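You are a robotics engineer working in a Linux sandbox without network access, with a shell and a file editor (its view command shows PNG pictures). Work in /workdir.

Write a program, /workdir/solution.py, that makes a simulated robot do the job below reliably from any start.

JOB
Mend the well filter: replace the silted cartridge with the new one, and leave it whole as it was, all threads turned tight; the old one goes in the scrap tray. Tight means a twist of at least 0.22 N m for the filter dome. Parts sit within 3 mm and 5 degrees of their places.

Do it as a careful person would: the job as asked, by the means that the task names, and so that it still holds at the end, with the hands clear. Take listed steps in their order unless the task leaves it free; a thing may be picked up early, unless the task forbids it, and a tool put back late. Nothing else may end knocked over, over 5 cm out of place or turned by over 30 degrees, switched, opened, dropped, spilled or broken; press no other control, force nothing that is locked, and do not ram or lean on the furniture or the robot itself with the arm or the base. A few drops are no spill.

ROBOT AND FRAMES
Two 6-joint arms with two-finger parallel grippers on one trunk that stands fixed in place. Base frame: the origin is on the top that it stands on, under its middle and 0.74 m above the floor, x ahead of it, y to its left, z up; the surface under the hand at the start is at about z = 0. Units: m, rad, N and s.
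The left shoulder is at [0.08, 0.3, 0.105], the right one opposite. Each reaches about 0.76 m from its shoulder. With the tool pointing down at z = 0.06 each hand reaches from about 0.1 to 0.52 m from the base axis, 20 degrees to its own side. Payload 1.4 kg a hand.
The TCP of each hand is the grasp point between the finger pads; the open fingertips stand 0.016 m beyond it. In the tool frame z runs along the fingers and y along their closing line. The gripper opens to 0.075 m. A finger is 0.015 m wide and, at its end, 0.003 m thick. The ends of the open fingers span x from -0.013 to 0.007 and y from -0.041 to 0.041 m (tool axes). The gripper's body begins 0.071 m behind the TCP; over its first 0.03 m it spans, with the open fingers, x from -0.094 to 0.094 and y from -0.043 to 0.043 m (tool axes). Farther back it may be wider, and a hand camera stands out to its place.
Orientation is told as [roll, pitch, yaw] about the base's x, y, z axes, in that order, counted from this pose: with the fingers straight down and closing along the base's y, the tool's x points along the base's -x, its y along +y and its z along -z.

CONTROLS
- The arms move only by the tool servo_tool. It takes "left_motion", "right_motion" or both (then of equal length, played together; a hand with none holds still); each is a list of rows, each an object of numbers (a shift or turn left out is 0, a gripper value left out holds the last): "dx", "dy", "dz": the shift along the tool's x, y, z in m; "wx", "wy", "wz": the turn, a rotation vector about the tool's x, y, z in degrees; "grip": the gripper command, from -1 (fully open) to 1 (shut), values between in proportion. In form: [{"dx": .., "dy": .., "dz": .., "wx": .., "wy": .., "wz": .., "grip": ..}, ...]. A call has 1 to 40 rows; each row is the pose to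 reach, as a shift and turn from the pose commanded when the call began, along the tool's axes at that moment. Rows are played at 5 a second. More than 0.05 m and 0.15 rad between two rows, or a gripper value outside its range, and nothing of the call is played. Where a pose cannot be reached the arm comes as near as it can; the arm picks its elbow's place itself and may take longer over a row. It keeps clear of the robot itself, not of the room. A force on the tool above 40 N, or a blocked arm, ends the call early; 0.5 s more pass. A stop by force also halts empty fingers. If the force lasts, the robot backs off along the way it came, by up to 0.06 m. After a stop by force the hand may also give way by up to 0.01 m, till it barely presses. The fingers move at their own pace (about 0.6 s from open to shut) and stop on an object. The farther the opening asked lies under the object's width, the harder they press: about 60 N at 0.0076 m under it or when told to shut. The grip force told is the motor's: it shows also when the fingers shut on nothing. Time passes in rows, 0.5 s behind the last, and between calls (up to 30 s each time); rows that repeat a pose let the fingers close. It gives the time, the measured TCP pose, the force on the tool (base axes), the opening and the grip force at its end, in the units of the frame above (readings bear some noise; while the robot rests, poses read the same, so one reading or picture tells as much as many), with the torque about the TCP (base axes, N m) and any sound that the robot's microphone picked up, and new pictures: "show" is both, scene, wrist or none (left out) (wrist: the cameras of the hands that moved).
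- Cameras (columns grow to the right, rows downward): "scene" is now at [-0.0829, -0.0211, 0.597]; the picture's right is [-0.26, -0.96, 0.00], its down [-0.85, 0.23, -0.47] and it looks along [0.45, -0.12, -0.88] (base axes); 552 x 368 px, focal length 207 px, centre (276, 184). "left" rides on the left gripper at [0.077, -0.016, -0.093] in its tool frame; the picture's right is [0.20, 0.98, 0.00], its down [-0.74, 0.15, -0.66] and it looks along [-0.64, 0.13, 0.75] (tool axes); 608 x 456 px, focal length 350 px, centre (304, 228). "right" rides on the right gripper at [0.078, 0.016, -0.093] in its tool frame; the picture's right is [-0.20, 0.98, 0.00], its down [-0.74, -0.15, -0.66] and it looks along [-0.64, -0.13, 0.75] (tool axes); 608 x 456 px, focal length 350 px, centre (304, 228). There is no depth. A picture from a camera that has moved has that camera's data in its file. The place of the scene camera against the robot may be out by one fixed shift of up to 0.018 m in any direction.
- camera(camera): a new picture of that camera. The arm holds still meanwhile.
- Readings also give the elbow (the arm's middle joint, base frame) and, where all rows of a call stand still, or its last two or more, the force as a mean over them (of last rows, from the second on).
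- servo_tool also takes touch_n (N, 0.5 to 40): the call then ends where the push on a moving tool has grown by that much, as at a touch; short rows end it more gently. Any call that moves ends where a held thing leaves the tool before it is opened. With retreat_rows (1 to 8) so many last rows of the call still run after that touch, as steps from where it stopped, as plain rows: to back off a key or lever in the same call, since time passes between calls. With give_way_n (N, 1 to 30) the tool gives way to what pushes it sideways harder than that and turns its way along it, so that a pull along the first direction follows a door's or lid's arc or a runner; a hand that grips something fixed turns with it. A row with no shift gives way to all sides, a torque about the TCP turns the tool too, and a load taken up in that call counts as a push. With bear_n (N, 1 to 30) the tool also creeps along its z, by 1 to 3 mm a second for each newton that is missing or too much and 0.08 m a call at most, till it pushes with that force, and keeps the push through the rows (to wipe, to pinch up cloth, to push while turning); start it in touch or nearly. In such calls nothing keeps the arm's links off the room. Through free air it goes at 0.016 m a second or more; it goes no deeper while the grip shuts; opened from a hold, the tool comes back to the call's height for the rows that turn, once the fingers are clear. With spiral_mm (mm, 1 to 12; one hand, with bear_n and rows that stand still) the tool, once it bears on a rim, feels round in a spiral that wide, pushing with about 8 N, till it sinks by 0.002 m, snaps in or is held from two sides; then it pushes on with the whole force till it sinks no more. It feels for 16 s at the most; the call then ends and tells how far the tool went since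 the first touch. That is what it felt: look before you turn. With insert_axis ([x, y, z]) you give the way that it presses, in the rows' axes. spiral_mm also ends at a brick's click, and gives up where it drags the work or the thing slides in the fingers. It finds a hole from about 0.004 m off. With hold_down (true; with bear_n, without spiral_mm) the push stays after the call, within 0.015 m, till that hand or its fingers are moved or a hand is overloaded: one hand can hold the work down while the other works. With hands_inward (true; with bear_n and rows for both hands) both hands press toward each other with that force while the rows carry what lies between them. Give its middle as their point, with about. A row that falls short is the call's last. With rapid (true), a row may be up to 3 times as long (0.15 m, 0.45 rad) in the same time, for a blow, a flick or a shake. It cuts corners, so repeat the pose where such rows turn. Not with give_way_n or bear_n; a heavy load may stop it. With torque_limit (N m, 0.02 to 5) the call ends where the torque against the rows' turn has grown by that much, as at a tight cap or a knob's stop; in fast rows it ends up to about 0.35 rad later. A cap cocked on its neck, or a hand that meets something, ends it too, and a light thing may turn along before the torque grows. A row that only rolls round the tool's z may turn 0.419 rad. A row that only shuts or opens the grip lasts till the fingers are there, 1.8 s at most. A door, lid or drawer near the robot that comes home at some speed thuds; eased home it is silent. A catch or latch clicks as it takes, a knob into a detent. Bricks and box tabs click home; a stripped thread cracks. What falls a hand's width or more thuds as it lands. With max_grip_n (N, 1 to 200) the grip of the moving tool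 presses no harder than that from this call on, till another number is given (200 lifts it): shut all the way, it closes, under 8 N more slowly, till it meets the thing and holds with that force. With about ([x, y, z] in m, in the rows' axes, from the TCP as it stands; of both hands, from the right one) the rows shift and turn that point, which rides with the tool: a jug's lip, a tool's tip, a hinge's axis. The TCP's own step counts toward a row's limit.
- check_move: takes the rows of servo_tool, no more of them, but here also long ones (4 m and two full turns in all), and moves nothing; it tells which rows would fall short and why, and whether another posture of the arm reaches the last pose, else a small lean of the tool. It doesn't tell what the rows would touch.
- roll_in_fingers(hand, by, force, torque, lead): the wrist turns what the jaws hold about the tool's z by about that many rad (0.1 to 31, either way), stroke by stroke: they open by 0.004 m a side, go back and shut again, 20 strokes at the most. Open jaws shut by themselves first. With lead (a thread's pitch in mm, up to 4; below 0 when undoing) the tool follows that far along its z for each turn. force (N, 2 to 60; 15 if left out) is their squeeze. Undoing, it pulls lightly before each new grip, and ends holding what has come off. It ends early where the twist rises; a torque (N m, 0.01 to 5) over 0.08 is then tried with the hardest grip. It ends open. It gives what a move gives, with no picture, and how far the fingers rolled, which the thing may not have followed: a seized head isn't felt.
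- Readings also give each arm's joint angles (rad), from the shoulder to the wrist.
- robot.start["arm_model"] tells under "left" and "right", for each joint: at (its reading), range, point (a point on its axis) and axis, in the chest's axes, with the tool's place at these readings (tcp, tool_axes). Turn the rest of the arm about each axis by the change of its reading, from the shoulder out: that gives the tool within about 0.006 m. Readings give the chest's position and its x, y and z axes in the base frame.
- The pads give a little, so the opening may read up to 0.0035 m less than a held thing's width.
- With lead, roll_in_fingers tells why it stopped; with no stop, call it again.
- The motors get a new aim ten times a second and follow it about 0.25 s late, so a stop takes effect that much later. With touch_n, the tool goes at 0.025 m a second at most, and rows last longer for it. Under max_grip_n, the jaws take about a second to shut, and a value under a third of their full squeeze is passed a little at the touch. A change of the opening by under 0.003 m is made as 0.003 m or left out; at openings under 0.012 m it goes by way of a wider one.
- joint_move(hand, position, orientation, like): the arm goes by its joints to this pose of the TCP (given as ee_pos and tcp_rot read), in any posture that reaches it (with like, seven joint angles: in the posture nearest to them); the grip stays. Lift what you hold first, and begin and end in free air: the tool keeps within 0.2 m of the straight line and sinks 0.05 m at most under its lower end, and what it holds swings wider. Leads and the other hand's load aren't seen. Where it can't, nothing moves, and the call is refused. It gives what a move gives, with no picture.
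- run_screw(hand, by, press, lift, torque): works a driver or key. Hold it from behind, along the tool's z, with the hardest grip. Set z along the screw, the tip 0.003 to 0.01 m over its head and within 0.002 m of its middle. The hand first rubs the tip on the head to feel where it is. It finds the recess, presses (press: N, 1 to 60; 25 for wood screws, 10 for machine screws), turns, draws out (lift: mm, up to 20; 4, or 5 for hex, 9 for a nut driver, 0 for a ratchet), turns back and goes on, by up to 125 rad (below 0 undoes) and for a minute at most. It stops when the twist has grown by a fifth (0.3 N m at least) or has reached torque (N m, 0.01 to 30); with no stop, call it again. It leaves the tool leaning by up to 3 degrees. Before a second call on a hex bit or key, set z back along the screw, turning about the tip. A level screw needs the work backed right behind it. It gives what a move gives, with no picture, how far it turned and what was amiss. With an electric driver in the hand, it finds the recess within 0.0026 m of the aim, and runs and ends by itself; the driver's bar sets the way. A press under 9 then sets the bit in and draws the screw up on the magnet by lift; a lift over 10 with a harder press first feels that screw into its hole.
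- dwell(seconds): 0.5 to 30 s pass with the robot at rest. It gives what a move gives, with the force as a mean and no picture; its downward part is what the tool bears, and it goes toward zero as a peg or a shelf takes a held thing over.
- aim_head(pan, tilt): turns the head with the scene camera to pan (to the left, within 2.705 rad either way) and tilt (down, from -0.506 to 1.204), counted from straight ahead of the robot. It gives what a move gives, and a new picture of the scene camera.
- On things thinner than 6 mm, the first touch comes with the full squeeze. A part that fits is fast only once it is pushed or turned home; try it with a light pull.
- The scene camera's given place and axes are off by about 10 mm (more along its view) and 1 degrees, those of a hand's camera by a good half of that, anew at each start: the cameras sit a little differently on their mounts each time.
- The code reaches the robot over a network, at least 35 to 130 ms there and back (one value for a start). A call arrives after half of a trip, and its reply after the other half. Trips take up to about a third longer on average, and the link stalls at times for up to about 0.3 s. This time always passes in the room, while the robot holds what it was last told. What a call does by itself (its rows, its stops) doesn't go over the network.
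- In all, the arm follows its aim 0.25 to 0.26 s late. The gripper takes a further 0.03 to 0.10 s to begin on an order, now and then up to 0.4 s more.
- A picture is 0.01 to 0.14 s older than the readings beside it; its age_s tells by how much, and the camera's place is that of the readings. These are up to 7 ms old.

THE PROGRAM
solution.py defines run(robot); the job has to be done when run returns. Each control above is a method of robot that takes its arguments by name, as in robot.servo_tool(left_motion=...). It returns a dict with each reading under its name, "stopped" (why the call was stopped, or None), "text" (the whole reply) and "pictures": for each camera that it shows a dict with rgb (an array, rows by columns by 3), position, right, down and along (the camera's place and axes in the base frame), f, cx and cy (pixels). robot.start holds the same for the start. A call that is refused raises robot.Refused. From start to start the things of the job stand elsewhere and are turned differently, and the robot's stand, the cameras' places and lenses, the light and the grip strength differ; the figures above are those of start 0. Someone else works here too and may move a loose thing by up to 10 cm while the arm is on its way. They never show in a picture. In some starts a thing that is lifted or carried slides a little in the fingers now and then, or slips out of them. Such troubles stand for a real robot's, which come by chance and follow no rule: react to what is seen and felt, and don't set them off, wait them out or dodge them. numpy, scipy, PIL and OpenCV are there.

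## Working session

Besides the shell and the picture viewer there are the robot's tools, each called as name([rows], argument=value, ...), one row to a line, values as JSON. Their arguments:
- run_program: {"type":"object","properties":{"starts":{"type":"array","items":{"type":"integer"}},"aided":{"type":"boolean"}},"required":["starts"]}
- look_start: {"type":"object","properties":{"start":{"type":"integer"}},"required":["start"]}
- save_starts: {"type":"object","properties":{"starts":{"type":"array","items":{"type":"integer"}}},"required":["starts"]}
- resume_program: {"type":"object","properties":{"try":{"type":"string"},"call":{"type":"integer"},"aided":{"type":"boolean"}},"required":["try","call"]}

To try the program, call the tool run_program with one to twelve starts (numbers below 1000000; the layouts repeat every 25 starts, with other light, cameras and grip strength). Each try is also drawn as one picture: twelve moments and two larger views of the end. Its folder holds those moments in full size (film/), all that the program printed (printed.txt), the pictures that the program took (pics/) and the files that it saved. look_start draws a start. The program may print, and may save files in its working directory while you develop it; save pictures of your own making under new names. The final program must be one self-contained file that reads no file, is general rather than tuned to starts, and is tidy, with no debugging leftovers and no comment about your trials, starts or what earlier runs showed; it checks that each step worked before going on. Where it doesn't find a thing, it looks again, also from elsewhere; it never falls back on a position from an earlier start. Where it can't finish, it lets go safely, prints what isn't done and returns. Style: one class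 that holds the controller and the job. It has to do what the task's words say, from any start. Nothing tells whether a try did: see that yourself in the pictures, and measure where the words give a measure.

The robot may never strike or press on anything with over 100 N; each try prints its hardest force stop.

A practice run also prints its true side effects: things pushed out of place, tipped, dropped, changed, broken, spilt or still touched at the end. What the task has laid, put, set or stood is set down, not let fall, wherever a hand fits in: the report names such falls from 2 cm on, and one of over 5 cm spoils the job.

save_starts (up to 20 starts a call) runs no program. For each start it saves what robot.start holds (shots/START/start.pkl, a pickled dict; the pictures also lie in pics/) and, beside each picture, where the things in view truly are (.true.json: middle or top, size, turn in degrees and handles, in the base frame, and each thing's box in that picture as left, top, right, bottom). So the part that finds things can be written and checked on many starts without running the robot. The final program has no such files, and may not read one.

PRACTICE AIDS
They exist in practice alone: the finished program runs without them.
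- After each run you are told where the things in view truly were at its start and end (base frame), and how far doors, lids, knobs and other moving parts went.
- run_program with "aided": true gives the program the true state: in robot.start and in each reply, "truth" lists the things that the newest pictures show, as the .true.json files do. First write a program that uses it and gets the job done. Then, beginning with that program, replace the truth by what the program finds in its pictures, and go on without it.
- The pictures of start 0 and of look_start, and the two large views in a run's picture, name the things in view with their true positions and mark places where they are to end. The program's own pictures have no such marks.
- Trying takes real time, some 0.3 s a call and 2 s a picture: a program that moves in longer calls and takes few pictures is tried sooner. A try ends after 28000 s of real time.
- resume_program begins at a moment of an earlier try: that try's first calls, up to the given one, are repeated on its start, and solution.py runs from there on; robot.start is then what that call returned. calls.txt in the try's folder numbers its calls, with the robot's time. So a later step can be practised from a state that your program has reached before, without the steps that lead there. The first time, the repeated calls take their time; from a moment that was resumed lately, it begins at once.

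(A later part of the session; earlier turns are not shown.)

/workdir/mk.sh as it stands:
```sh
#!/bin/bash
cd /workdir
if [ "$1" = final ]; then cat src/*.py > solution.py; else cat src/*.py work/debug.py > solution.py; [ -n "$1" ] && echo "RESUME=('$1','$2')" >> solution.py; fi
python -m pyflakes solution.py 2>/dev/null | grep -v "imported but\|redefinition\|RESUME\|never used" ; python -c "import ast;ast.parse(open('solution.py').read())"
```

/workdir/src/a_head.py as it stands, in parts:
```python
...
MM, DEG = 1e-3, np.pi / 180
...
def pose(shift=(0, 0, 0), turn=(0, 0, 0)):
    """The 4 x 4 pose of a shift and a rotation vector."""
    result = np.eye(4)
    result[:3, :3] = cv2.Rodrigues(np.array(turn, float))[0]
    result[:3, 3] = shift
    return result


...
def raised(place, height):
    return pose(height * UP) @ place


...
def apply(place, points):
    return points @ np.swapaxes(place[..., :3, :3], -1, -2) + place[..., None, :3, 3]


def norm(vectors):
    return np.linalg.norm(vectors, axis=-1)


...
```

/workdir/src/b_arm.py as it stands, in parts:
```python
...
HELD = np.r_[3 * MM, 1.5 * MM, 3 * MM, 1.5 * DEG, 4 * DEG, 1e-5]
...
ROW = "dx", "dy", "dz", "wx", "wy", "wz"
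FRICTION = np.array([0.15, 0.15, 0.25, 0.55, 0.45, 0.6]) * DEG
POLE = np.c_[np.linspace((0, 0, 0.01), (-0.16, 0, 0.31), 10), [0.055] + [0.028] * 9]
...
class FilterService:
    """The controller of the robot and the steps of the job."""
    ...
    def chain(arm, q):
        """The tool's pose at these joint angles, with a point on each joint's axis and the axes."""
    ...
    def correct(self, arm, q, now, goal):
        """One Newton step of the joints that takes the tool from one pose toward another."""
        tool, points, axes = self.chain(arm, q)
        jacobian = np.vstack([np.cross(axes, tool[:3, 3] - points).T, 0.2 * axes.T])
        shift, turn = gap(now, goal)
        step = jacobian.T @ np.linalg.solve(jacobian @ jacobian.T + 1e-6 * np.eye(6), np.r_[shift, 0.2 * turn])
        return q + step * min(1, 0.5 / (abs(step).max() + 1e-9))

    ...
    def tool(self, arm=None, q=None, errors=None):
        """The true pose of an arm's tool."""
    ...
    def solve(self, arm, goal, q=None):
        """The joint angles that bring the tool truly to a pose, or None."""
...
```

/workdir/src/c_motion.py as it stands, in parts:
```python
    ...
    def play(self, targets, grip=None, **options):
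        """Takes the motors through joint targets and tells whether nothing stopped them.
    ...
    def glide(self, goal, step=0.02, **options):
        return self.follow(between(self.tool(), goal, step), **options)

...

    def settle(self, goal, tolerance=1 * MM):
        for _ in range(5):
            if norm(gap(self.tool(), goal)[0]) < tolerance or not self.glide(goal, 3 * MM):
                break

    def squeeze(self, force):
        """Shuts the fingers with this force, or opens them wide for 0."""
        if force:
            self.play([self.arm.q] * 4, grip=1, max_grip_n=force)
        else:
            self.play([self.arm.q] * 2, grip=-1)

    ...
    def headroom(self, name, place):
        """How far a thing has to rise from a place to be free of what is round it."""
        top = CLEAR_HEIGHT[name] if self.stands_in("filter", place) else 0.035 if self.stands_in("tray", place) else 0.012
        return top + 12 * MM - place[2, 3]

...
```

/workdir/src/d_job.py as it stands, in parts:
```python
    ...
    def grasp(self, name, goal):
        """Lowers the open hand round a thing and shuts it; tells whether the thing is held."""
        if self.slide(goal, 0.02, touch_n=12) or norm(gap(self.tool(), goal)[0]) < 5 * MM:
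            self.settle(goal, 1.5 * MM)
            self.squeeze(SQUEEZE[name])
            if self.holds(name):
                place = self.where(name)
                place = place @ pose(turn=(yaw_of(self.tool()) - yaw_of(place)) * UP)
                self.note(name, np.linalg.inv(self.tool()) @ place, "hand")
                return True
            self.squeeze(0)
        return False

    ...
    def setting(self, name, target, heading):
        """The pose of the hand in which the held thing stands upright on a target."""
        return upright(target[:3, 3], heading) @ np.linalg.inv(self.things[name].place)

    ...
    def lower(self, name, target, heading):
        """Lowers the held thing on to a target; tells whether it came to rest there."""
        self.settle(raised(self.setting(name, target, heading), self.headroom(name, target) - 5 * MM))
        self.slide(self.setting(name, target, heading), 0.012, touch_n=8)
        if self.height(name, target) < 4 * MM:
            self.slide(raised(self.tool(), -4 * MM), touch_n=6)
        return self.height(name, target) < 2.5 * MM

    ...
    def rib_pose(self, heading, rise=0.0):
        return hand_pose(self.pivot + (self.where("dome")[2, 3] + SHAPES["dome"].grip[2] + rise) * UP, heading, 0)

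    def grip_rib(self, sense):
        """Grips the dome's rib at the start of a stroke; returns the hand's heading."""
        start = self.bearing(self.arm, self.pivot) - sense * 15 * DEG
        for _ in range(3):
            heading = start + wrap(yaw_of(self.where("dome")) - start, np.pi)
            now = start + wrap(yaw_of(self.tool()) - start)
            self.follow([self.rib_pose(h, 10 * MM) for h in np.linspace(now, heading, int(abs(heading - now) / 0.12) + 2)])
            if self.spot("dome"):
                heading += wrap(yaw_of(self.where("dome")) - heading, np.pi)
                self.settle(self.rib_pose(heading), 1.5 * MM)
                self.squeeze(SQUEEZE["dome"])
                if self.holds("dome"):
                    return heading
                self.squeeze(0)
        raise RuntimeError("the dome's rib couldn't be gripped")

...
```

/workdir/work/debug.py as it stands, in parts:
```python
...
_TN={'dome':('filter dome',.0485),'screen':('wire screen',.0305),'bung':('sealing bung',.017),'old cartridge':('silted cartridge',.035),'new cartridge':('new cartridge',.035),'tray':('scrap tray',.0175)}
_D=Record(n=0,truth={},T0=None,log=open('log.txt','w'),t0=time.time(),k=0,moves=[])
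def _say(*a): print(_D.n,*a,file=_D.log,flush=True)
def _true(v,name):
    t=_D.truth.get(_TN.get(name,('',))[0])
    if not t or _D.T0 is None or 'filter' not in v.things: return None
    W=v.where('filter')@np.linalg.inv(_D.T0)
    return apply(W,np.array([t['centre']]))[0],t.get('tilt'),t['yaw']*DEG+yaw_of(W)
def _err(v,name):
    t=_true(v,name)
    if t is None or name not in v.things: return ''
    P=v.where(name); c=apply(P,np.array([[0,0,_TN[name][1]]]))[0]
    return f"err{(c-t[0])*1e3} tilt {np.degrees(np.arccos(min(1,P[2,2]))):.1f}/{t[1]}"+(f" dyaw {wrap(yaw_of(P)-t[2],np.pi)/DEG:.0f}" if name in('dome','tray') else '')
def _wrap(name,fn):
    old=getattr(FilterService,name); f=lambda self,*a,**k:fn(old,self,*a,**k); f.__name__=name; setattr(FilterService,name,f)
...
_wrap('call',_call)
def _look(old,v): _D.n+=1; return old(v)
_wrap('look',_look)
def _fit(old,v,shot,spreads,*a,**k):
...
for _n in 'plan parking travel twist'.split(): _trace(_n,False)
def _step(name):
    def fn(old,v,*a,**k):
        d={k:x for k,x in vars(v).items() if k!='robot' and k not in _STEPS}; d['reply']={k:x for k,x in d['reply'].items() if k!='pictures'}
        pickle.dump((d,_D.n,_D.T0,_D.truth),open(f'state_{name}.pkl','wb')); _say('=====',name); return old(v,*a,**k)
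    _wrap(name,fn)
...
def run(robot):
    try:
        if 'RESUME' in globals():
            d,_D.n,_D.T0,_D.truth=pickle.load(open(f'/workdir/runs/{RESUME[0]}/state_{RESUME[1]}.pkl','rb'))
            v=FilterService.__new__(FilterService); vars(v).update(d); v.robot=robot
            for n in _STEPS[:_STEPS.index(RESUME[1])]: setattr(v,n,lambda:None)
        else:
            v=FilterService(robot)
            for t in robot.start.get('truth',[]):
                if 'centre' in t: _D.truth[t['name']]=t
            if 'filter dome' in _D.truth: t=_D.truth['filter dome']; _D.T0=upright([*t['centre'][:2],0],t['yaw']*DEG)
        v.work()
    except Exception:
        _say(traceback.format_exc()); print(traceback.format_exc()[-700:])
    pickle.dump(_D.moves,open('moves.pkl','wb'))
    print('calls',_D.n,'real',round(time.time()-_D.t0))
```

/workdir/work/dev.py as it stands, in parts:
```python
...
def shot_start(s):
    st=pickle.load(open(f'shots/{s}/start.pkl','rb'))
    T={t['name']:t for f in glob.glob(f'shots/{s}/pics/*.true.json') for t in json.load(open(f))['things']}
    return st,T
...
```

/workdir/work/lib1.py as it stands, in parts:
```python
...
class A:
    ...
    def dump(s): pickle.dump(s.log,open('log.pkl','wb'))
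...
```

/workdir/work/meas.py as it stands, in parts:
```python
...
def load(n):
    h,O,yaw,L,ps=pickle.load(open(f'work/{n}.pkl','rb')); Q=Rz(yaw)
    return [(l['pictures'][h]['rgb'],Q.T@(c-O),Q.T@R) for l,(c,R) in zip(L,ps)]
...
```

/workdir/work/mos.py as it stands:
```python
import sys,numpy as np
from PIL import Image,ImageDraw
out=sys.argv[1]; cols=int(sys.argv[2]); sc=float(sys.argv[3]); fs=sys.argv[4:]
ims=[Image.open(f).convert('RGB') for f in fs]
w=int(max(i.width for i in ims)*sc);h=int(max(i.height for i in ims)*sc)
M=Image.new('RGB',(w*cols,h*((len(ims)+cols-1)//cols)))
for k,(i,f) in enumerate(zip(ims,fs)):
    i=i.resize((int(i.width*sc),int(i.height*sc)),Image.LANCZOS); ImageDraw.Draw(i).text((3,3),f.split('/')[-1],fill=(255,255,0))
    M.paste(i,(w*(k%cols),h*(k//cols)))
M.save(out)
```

```bash
cd /workdir; cat > lg.sh <<'E'
#!/bin/bash
# lg.sh run from-step [n]: compact log
sed -n "/===== $2/,\$p" /workdir/runs/$1/log.txt | sed 's/  */ /g; s/\[ /[/g; s/ \]/]/g; s/ touch_n=/ T/; s/ max_grip_n=/ G/; s/ tilt / tl /g; s/stopped in row/STOP/; s/(.* hand): the force on the tool//' | cut -c1-${4:-170} | head -${3:-60}
E
chmod +x lg.sh; ./lg.sh 016_start1 scrap_old 30; grep -h "fit \|plan\|search\|parking" runs/016_start0/log.txt | sed 's/  */ /g' | cut -c1-150 | awk 'NR<22 || NR>36'; cd runs; python ../work/mos.py ../work/a.png 3 1 $(ls 016_start1/fit*.jpg | tail -3) $(ls 016_start0/fit*.jpg | tail -3)
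```

```text
151 ===== scrap_old_cartridge
151 TAKE old cartridge @[544.8 -448.2 4.] [430s]
151 plan -> (right 0.384 0.807)
152 t=262 r n=14 [-23.1 -22.8 143.4] yaw 46 tl 22.4 F [0 2 2] Mz -0.08 w 0.075 
153 fit True {'filter': 0.6, 'old ca': 0.52} tool [0.1 0.3 0.5] moved [0.4 -0.6 -0.1] err[-0.4 -0.5 -0.1] tl 0.3/0
154 t=263 r n=2 [1.6 2.4 125.2] yaw 46 tl 22.2 F [-2 -3 -2] Mz 0.07 w 0.075 
154 GRASP old cartridge @[253.4 -183.4 85.9] [438s]
155 t=265 r n=7 T12 [0.8 0.4 104.2] yaw 46 tl 21.5 F [3 3 3] Mz 0.03 w 0.075 
156 t=267 r n=7 T12 [2.1 -1.4 86.7] yaw 47 tl 21.9 F [0 1 3] Mz -0.05 w 0.075 
157 t=268 r n=1 [-0.1 0.9 85.6] yaw 46 tl 22.4 F [3 2 1] Mz 0.0 w 0.075 
158 t=269 r n=1 [1.6 0.2 86.5] yaw 46 tl 22.1 F [-4 -1 -3] Mz 0.08 w 0.075 
159 t=271 r n=4 G45 [0.7 0.3 86.8] yaw 46 tl 21.8 F [-2 -2 0] Mz 0.02 w 0.047 
160 fit False {'filter': 0.56, 'old ca': 0.26} tool [0. 0. 0.] moved [0. 0. 0.] err[-0.4 -0.5 -0.1] tl 0.3/0
161 t=272 r n=4 [1.2 -0.2 95.4] yaw 45 tl 21.8 F [0 0 -4] Mz 0.06 w 0.047 [old [1. 0. 72.] t0]
162 t=274 r n=4 [-0.4 -0.6 106.7] yaw 46 tl 21.8 F [0 0 -4] Mz -0.02 w 0.047 [old [0. -1. 83.] t0]
163 t=275 r n=4 [0.2 -0.1 116.1] yaw 46 tl 22.0 F [-3 -2 -4] Mz -0.01 w 0.047 [old [0. -1. 93.] t0]
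164 t=276 r n=4 [0.7 0.2 125.2] yaw 46 tl 21.7 F [-3 -2 -4] Mz 0.03 w 0.047 [old [1. 0. 102.] t0]
165 t=278 r n=4 [0. 0.4 135.1] yaw 46 tl 21.7 F [-2 -2 -4] Mz -0.03 w 0.047 [old [0. 0. 112.] t0]
165 PUT old cartridge @[544.8 -448.2 4.] tray [461s]
165 BRING old cartridge @[544.8 -448.2 4.] [461s]
166 fit False {'filter': 0.56, 'old ca': 0.24} tool [0. 0. 0.] moved [0. 0. 0.] err[-0.1 -0.4 -0.9] tl 0.3/0
167 t=281 r n=13 [97.8 -118.5 209.2] yaw 0 tl 16.8 F [-2 1 -3] Mz 0.04 w 0.047 [old [95.4 -118.7 186.] t5]
3 search leaflet scene 0.55 [540.6 8.8 0. ] -109
3 search dome scene 0.43 [225. 94. 53.] 0
3 search filter scene 0.53 [230. 92.8 0. ] -91
5 fit True {'finger': 0.88} tool [-0. -0. 0.] moved 
5 search filter hand 0.62 [25. 13.7 0. ] -91
5 fit True {'filter': 0.77, 'dome': 0.53} tool [ 1.1 3.2 -3.3] moved [0. 0. 0.] 
7 fit True {'filter': 0.78, 'dome': 0.5} tool [ 0.7 0.8 -0.1] moved [0. 0. 0.] 
9 fit True {'filter': 0.77, 'dome': 0.58} tool [ 0.9 0.9 -0.1] moved [0. 0. 0.] 
11 fit True {'filter': 0.72, 'dome': 0.56} tool [ 0. -0.2 0.4] moved [0. 0. 0.] 
13 fit True {'filter': 0.65, 'dome': 0.71} tool [ 0.6 -0.9 0.3] moved [0. 0. 0.] 
15 fit True {'filter': 0.63, 'dome': 0.68} tool [ 0.3 -0.1 -0.1] moved [0. 0. 0.] 
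17 fit True {'filter': 0.73, 'dome': 0.67} tool [ 0.1 -0.1 -0.4] moved [0. 0. 0.] 
18 search tray scene 0.38 [ 4. -384.2 0. ] 88
18 search new cartridge scene 0.95 [-178. -186.8 0. ] 0
21 fit True {'filter': 0.65, 'dome': 0.67} tool [-0. -0. -0.2] moved [-0. 0.6 0.4] err[ 0.1 0.5 -0.2] tilt 0.0/0 dyaw 0
21 fit True {'filter': 0.64, 'dome': 0.69} tool [-0. 0. -0.] moved [-0. 0. 0.] err[ 0.1 0.5 -0.2] tilt 0.1/0 dyaw -1
30 fit True {'filter': 0.76, 'dome': 0.68} tool [-0. 0.6 -0.5] moved [ 0.8 0.6 -0.1] err[ 0.5 0.4 -0.2] tilt 0.4/0 dyaw -1
30 fit True {'filter': 0.75, 'dome': 0.68} tool [-0. 0.1 -0.1] moved [-0. 0. -0.1] err[ 0.5 0.5 -0.3] tilt 0.4/0 dyaw -1
37 fit True {'filter': 0.79, 'dome': 0.63} tool [ 0.5 -0.1 -0.4] moved [ 0.6 0.4 -0.2] err[ 0.5 0.3 -1. ] tilt 0.1/0 dyaw -0
37 fit True {'filter': 0.79, 'dome': 0.63} tool [ 0. -0. -0.1] moved [ 0. 0. -0.1] err[ 0.5 0.3 -1. ] tilt 0.1/0 dyaw -0
45 fit True {'filter': 0.78, 'dome': 0.7} tool [ 0.4 -0.1 0. ] moved [ 0.5 0.3 -0. ] err[ 0.5 0.2 -0.6] tilt 0.1/0 dyaw -1
114 fit True {'filter': 0.0, 'dome': 0.69} tool [ 0.3 0.2 -0.3] moved [-0.9 -0.6 0. ] err[ 1.1 -0.6 -0.5] tilt 0.0/0 dyaw -1
114 fit True {'filter': 0.0, 'dome': 0.69} tool [0. 0. 0.] moved [0. 0.1 0. ] err[ 1.1 -0.5 -0.5] tilt 0.0/0 dyaw -1
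114 parking -> @[ 80.4 124.8 0. ]
114 plan -> (left 0.175 -0.885)
116 fit True {'filter': 0.68, 'screen': 0.42, 'bung': 0.68} tool [-0.6 -0.5 0. ] moved [ 0.4 -0. -0.2] err[-0.7 1. -0.7] tilt 0.2/0
121 fit True {'filter': 0.66, 'screen': 0.29, 'bung': 0.35} tool [0.3 0.7 0.4] moved [ 2.8 -0.6 -0. ] err[-0.1 0.6 -0.8] tilt 3.3/0
128 fit True {'filter': 0.59, 'screen': 0.18, 'bung': 0.3} tool [-0.8 -0.2 -0.1] moved [ 0.4 -0.9 1.6] err[0.2 1.7 1.2] tilt 7.0/0
130 fit True {'filter': 0.63, 'bung': 0.22, 'screen': 0.17} tool [ 0.5 1. -0.3] moved [-0.1 1.9 0.3] err[0.1 1.2 2.1] tilt 1.3/7
144 search screen hand 0.99 [-150.6 33. 0. ] 0
144 fit True {'filter': 0.61, 'bung': 0.65, 'screen': 0.62} tool [-0.5 0.4 0.3] moved [-0.4 2. -0. ] err[ 0.6 -0. -0.5] tilt 0.0/0
144 plan -> (right 0.175 0.901)
147 fit True {'finger': 0.79} tool [-0. 0. -0.] moved 
147 search filter hand 0.69 [21.2 10. 0. ] -90
147 fit True {'filter': 0.77, 'old ca': 0.6} tool [-3.6 6.4 -4.5] moved [0. 0. 0.] 
149 fit True {'filter': 0.7, 'old ca': 0.55} tool [0.4 0.4 1.1] moved [0. 0. 0.] 
151 fit True {'filter': 0.66, 'old ca': 0.54} tool [ 0.9 -0.6 -0.8] moved [0. 0. 0.] 
153 fit True {'filter': 0.69, 'old ca': 0.51} tool [ 0.6 -0.3 1. ] moved [0. 0. 0.] 
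155 fit True {'filter': 0.78, 'old ca': 0.62} tool [ 0.4 -0.2 -0.4] moved [0. 0. 0.] 
157 fit True {'filter': 0.75, 'old ca': 0.59} tool [-0.6 0.2 -0.3] moved [0. 0. 0.] 
159 fit True {'filter': 0.77, 'old ca': 0.52} tool [-0.7 0.4 -0.5] moved [0. 0. 0.] 
161 fit True {'filter': 0.71, 'old ca': 0.54} tool [ 1. -0.1 0.2] moved [-0.2 0.3 0.1] err[-0.8 -0.2 0.2] tilt 0.5/0
164 plan -> (right 0.279 1.162)
166 fit True {'filter': 0.74, 'old ca': 0.5} tool [ 1.1 -0.6 -0.6] moved [ 0.4 -0.1 0.1] err[-0.5 -0.2 0.3] tilt 0.5/0
177 fit False {'filter': 0.68, 'old ca': 0.27} tool [0. 0. 0.] moved [0. 0. 0.] err[-0.5 -0.2 0.3] tilt 0.5/0
182 fit False {'filter': 0.74, 'old ca': 0.24} tool [0. 0. 0.] moved [0. 0. 0.] err[-0.4 -0.3 -0.3] tilt 0.5/0
```

View /workdir/work/a.png

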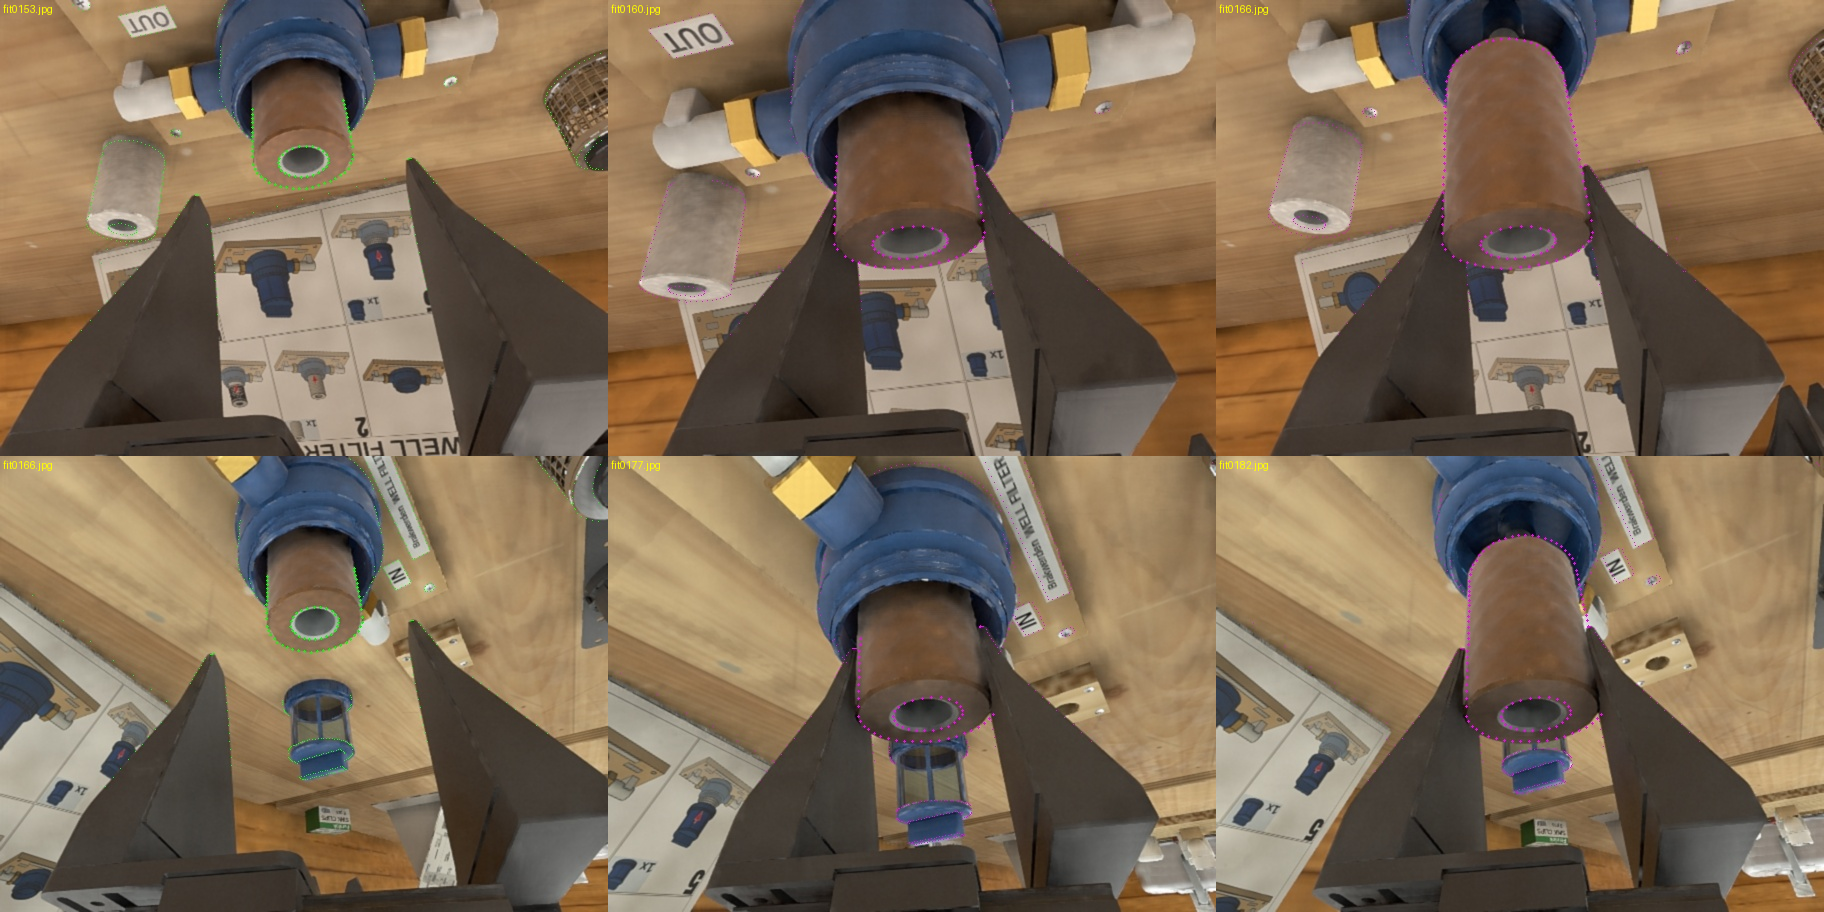

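```bash
cd /workdir; cat > work/t25.py <<'E'
exec(open('work/dev.py').read())
import sys
for r in sys.argv[1:]:
    st,_=shot_start(int(r.split('start')[1])%25); v=FilterService(Record(start=st)); M=pickle.load(open(f'runs/{r}/moves.pkl','rb')); D=[]
    for side,n,q0,aim0,q1,k in M:
        a=v.arms[side=='right']; rows=k[side+'_motion']; row=rows[-1]; x=np.array([row[c] for c in ROW]); P=v.chain(a,aim0)[0]@pose(x[:3],x[3:]*DEG); q=aim0
        for _ in range(12): q=v.correct(a,q,v.chain(a,q)[0],P)
        D.append(np.r_[len(rows),aim0-q0,q-aim0,q1-q0,q-q1]/np.r_[1,[DEG]*24])
    D=np.array(D); m=D[:,0]==1
    for j in range(6):
        d=D[m][:,[1+j,7+j,13+j,19+j]]; d=d[abs(d[:,1])<1.6]; d=d[np.argsort(d[:,1])][::max(1,len(d)//9)]
        print(r,'J',j+1,' '.join(f"({x[0]:+.2f} {x[1]:+.2f}>{x[2]:+.2f})" for x in d))
    m=(D[:,0]>=4)&(D[:,0]<=5)
    for j in range(6):
        up,dn=m&(D[:,13+j]>0.5),m&(D[:,13+j]<-0.5)
        if up.any() and dn.any(): print('  slow lag J',j+1,D[up,19+j].mean().round(2),D[up,19+j].std().round(2),D[dn,19+j].mean().round(2),D[dn,19+j].std().round(2))
E
python work/t25.py 016_start1
```

```text
016_start1 J 1 (-0.04 -0.76>-0.73) (+0.00 -0.55>-0.45) (+0.14 -0.21>-0.06) (+0.10 -0.06>-0.03) (-0.18 -0.01>-0.22) (+0.25 +0.15>+0.10) (-0.16 +0.36>+0.13) (+0.02 +0.41>+0.40) (-0.05 +0.55>+0.49)
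016_start1 J 2 (-0.08 -0.87>-0.75) (+0.16 -0.46>-0.15) (+0.12 -0.42>+0.04) (-0.35 -0.17>-0.25) (-0.29 -0.10>-0.43) (-0.17 -0.02>+0.04) (-0.25 -0.00>-0.02) (-0.04 +0.04>-0.07) (+0.09 +0.07>+0.01) (+0.02 +0.34>+0.27) (-0.40 +0.54>+0.45)
016_start1 J 3 (+0.04 -1.39>-1.15) (-0.05 -1.24>-1.15) (+0.09 -0.95>-0.86) (-0.24 -0.77>-0.55) (+0.16 -0.70>-0.41) (-0.01 -0.68>-0.42) (-0.01 -0.63>-0.39) (-0.19 -0.62>-0.54) (+0.09 +0.08>+0.32) (+0.25 +0.13>+0.07) (+0.05 +0.15>+0.20) (+0.03 +0.28>+0.55) (-0.27 +0.92>+0.57)
016_start1 J 4 (+0.41 -1.57>-0.75) (+0.77 -1.41>-0.48) (+0.55 -1.38>-0.31) (+0.74 -1.31>-0.33) (+0.07 -1.27>-0.57) (+0.99 -1.26>-0.01) (-0.32 -0.09>-0.39) (+0.36 +0.18>+0.27) (+0.32 +1.14>+1.15) (+0.05 +1.29>+0.35) (-0.14 +1.31>+0.43) (+0.35 +1.39>+0.31) (+0.05 +1.41>+0.62)
016_start1 J 5 (+0.12 -1.27>-0.85) (+0.22 -1.02>-0.34) (+0.35 -0.08>-0.07) (+0.48 -0.01>+0.14) (-0.18 +0.00>-0.15) (-0.41 +0.05>+0.05) (-0.31 +1.00>+0.50) (-0.60 +1.20>+0.20) (-0.29 +1.39>+0.28)
016_start1 J 6 (+0.91 -1.40>-0.13) (-0.70 -0.78>-0.73) (-1.03 -0.31>-0.94) (-0.36 -0.07>-0.22) (+0.50 -0.06>+0.27) (-0.74 -0.04>-0.26) (+0.61 -0.01>+0.24) (+0.37 -0.00>-0.10) (-0.17 +0.05>-0.09) (-0.58 +1.34>+0.15) (-0.45 +1.38>+0.37) (-0.53 +1.42>+0.35) (-0.92 +1.52>-0.16) (-0.39 +1.54>+0.25) (-0.22 +1.55>+0.69) (-0.56 +1.57>+0.27)
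  slow lag J 1 0.08 0.04 0.16 0.0
  slow lag J 2 0.15 0.13 -0.22 0.15
  slow lag J 3 0.07 0.11 -0.4 0.26
  slow lag J 4 0.81 0.29 -0.41 0.21
  slow lag J 6 0.39 0.21 -0.35 0.08
```

```bash
cd /workdir; python - <<'E'
s=open('src/b_arm.py').read()
s=s.replace("[0.15, 0.15, 0.25, 0.55, 0.45, 0.6]","[0.04, 0.1, 0.15, 0.5, 0.4, 0.55]")
open('src/b_arm.py','w').write(s)
s=open('src/c_motion.py').read()
a=s.index("    def settle("); b=s.index("    def squeeze(")
s=s[:a]+'''    def settle(self, goal, point=(0, 0, 0), tolerance=0.8 * MM):
        """Goes to a pose and makes one point of the tool frame exact, by the big joints, which stick least."""
        arm = self.arm
        self.glide(goal, 4 * MM)
        for _ in range(4):
            here, there = (apply(place, np.array([point]))[0] for place in (self.tool(), goal))
            if not tolerance < norm(there - here) < 8 * MM:
                break
            _, points, axes = self.chain(arm, arm.q)
            step = np.linalg.solve(np.cross(axes[:3], here - points[:3]).T, there - here)
            self.play([arm.q + np.r_[step, 0, 0, 0]])

'''+s[b:]
open('src/c_motion.py','w').write(s)
s=open('src/d_job.py').read()
s=s.replace("self.settle(goal, 1.5 * MM)","self.settle(goal, tolerance=1.2 * MM)").replace("self.settle(self.rib_pose(heading), 1.5 * MM)","self.settle(self.rib_pose(heading), tolerance=1.2 * MM)")
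s=s.replace("self.settle(raised(self.setting(name, target, heading), self.headroom(name, target) - 5 * MM))","self.settle(raised(self.setting(name, target, heading), self.headroom(name, target) - 5 * MM),\n                    self.things[name].place[:3, 3])")
open('src/d_job.py','w').write(s)
s=open('work/debug.py').read()
s=s.replace("def _look(old,v): _D.n+=1; return old(v)","""def _look(old,v):
    _D.n+=1; _D.looks[_D.n]=pickle.dumps(dict(arms=v.arms,side=v.arm.side,things=v.things,pivot=v.pivot,truth={n:_true(v,n) for n in _TN})); return old(v)""").replace("moves=[])","moves=[],looks={})")
s=s.replace("    pickle.dump(_D.moves,","    pickle.dump(_D.looks,open('looks.pkl','wb')); pickle.dump(_D.moves,")
s=s.replace("def _step(name):","""def _measure(old,v,shot,name,spread):
    if spread is HELD and name in('screen','old cartridge'): _say('  skip',name,_err(v,name)); return True
    return old(v,shot,name,spread)
_wrap('measure',_measure)
def _step(name):""")
open('work/debug.py','w').write(s)
E
./mk.sh
```

```text
(no output)
```

run_program(starts=[0,1,2,3,4,7,10,15], aided=true)

```text
start 0: the program ran to its end; ended at 443 s after 282 calls; force stops 0; side effects: none; picture: runs/017_start0/film.png
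truly, at the start (base frame, m): new cartridge middle [0.073, -0.091, 0.035], turned -170.0 degrees; wire screen middle [0.25, 0.1, 0.071], turned -90.0 degrees; filter dome middle [0.25, 0.1, 0.102], turned -90.0 degrees; scrap top [0.27, -0.29, 0.004], turned -90.0 degrees; scrap tray middle [0.27, -0.29, 0.018], turned -90.0 degrees; leaflet middle [0.568, 0.021, 0.133], turned -106.0 degrees; seal grease box middle [0.665, -0.64, 0.028], turned -75.0 degrees
truly, at the end (base frame, m): new cartridge middle [0.25, 0.099, 0.063], turned 165.0 degrees; wire screen middle [0.25, 0.1, 0.071], turned 167.0 degrees; sealing bung middle [0.25, 0.1, 0.106], turned 167.0 degrees; filter dome middle [0.37, 0.309, 0.049], turned 1.0 degrees; silted cartridge middle [0.265, -0.283, 0.039], turned -127.0 degrees; scrap top [0.27, -0.29, 0.004], turned -90.0 degrees; scrap tray middle [0.27, -0.29, 0.018], turned -90.0 degrees; leaflet middle [0.568, 0.021, 0.133], turned -106.0 degrees
Stopped because no hand can take the dome where it has to go. Not done: refit_dome, tighten
calls 282 real 558

start 1: the program ran to its end; ended at 551 s after 326 calls; force stops 0; side effects: none; picture: runs/017_start1/film.png
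truly, at the start (base frame, m): new cartridge middle [0.409, -0.229, 0.035], turned 39.0 degrees; wire screen middle [0.247, -0.177, 0.071], turned -45.0 degrees; filter dome middle [0.247, -0.177, 0.102], turned -45.0 degrees; scrap tray middle [0.537, -0.438, 0.018], turned -45.0 degrees; leaflet middle [0.532, -0.028, 0.133], turned -37.0 degrees
truly, at the end (base frame, m): wire screen middle [0.247, -0.177, 0.071], turned -45.0 degrees; filter dome middle [0.247, -0.177, 0.102], turned 30.0 degrees; silted cartridge middle [0.537, -0.441, 0.039], turned -109.0 degrees; scrap top [0.537, -0.438, 0.004], turned -45.0 degrees; scrap tray middle [0.537, -0.438, 0.018], turned -45.0 degrees; leaflet middle [0.532, -0.028, 0.133], turned -37.0 degrees
calls 326 real 732

start 2: the program ran to its end; ended at 175 s after 80 calls; force stops 0; side effects: none; picture: runs/017_start2/film.png
truly, at the start (base frame, m): new cartridge middle [0.355, -0.348, 0.035], turned 86.0 degrees; wire screen middle [0.212, -0.212, 0.071], turned -45.0 degrees; filter dome middle [0.212, -0.212, 0.102], turned -45.0 degrees; scrap top [0.502, -0.474, 0.004], turned -45.0 degrees; leaflet middle [0.464, -0.139, 0.133], turned -39.0 degrees; scrap tray middle [0.502, -0.474, 0.018], turned -45.0 degrees
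truly, at the end (base frame, m): new cartridge middle [0.355, -0.348, 0.035], turned 86.0 degrees; wire screen middle [0.214, -0.211, 0.071], turned -45.0 degrees; filter dome middle [0.212, -0.212, 0.111], turned 31.0 degrees; scrap top [0.502, -0.474, 0.004], turned -45.0 degrees; leaflet middle [0.464, -0.139, 0.133], turned -39.0 degrees; scrap tray middle [0.502, -0.474, 0.018], turned -45.0 degrees
Stopped because no hand can take the dome where it has to go. Not done: remove_dome, remove_screen, scrap_old_cartridge, fit_new_cartridge, refit_screen, refit_dome, tighten
calls 80 real 212

start 3: the program ran to its end; ended at 178 s after 79 calls; force stops 0; side effects: none; picture: runs/017_start3/film.png
truly, at the start (base frame, m): wire screen middle [0.212, -0.212, 0.071], turned -45.0 degrees; filter dome middle [0.212, -0.212, 0.102], turned -45.0 degrees; scrap top [0.502, -0.474, 0.004], turned -45.0 degrees; leaflet middle [0.582, -0.171, 0.133], turned -57.0 degrees; scrap tray middle [0.502, -0.474, 0.018], turned -45.0 degrees
truly, at the end (base frame, m): new cartridge middle [0.274, -0.411, 0.035], turned 109.0 degrees; wire screen middle [0.212, -0.212, 0.071], turned -45.0 degrees; filter dome middle [0.212, -0.212, 0.111], turned 31.0 degrees; scrap top [0.502, -0.474, 0.004], turned -45.0 degrees; leaflet middle [0.582, -0.171, 0.133], turned -57.0 degrees; scrap tray middle [0.502, -0.474, 0.018], turned -45.0 degrees
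Stopped because no hand can take the dome where it has to go. Not done: remove_dome, remove_screen, scrap_old_cartridge, fit_new_cartridge, refit_screen, refit_dome, tighten
calls 79 real 229

start 4: the program ran to its end; ended at 190 s after 85 calls; force stops 0; side effects: none; picture: runs/017_start4/film.png
truly, at the start (base frame, m): new cartridge middle [0.334, 0.124, 0.035], turned 77.0 degrees; wire screen middle [0.212, 0.212, 0.071], turned 45.0 degrees; filter dome middle [0.212, 0.212, 0.102], turned 45.0 degrees; scrap top [0.474, 0.502, 0.004], turned 45.0 degrees; scrap tray middle [0.474, 0.502, 0.018], turned 45.0 degrees
truly, at the end (base frame, m): new cartridge middle [0.334, 0.124, 0.035], turned 77.0 degrees; wire screen middle [0.212, 0.212, 0.071], turned 45.0 degrees; filter dome middle [0.212, 0.212, 0.111], turned 152.0 degrees; scrap top [0.474, 0.502, 0.004], turned 45.0 degrees; scrap tray middle [0.474, 0.502, 0.018], turned 45.0 degrees; leaflet middle [-0.015, 0.505, 0.133], turned 48.0 degrees
Stopped because no hand can take the dome where it has to go. Not done: remove_dome, remove_screen, scrap_old_cartridge, fit_new_cartridge, refit_screen, refit_dome, tighten
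calls 85 real 217

start 7: the program ran to its end; ended at 557 s after 331 calls; force stops 0; side effects: none; picture: runs/017_start7/film.png
truly, at the start (base frame, m): new cartridge middle [0.256, -0.377, 0.035], turned 35.0 degrees; wire screen middle [0.247, -0.177, 0.071], turned -45.0 degrees; filter dome middle [0.247, -0.177, 0.102], turned -45.0 degrees; scrap top [0.537, -0.438, 0.004], turned -45.0 degrees; scrap tray middle [0.537, -0.438, 0.018], turned -45.0 degrees; leaflet middle [0.612, -0.146, 0.133], turned -45.0 degrees
truly, at the end (base frame, m): wire screen middle [0.248, -0.177, 0.071], turned -43.0 degrees; filter dome middle [0.247, -0.177, 0.102], turned 26.0 degrees; silted cartridge middle [0.538, -0.439, 0.039], turned -76.0 degrees; scrap top [0.537, -0.438, 0.004], turned -45.0 degrees; leaflet middle [0.612, -0.146, 0.133], turned -45.0 degrees; scrap tray middle [0.537, -0.438, 0.018], turned -45.0 degrees
calls 331 real 716

start 10: the program ran to its end; ended at 571 s after 339 calls; force stops 0; side effects: none; picture: runs/017_start10/film.png
truly, at the start (base frame, m): new cartridge middle [0.386, -0.152, 0.035], turned -138.0 degrees; wire screen middle [0.283, -0.212, 0.071], turned -45.0 degrees; filter dome middle [0.283, -0.212, 0.102], turned -44.0 degrees; scrap top [0.429, -0.431, 0.004], turned -54.0 degrees; scrap tray middle [0.429, -0.431, 0.018], turned -54.0 degrees; leaflet middle [0.555, -0.002, 0.133], turned -45.0 degrees
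truly, at the end (base frame, m): wire screen middle [0.282, -0.212, 0.07], turned -45.0 degrees; filter dome middle [0.283, -0.212, 0.102], turned 20.0 degrees; silted cartridge middle [0.432, -0.434, 0.039], turned -84.0 degrees; scrap top [0.429, -0.431, 0.004], turned -54.0 degrees; scrap tray middle [0.429, -0.431, 0.018], turned -54.0 degrees; leaflet middle [0.555, -0.002, 0.133], turned -45.0 degrees
calls 339 real 736

start 15: the program ran to its end; ended at 401 s after 263 calls; force stops 0; side effects: wf screen is still touched; picture: runs/017_start15/film.png
truly, at the start (base frame, m): new cartridge middle [0.319, 0.386, 0.035], turned 40.0 degrees; wire screen middle [0.389, 0.318, 0.071], turned -135.0 degrees; sealing bung middle [0.389, 0.318, 0.106], turned -135.0 degrees; filter dome middle [0.389, 0.318, 0.102], turned -135.0 degrees; silted cartridge middle [0.389, 0.318, 0.063], turned -135.0 degrees; scrap top [0.214, 0.1, 0.004], turned 126.0 degrees; scrap tray middle [0.214, 0.1, 0.018], turned 126.0 degrees; leaflet middle [0.569, 0.02, 0.133], turned -148.0 degrees
truly, at the end (base frame, m): new cartridge middle [0.388, 0.318, 0.063], turned 63.0 degrees; wire screen middle [0.378, 0.305, 0.197], turned -123.0 degrees; sealing bung middle [0.352, 0.306, 0.22], turned -120.0 degrees; filter dome middle [0.407, 0.168, 0.049], turned -21.0 degrees; silted cartridge middle [0.207, 0.1, 0.039], turned 168.0 degrees; scrap tray middle [0.214, 0.1, 0.018], turned 126.0 degrees; leaflet middle [0.569, 0.02, 0.133], turned -148.0 degrees
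Stopped because the screen doesn't go into its place. Not done: refit_screen, refit_dome, tighten
calls 263 real 555
```

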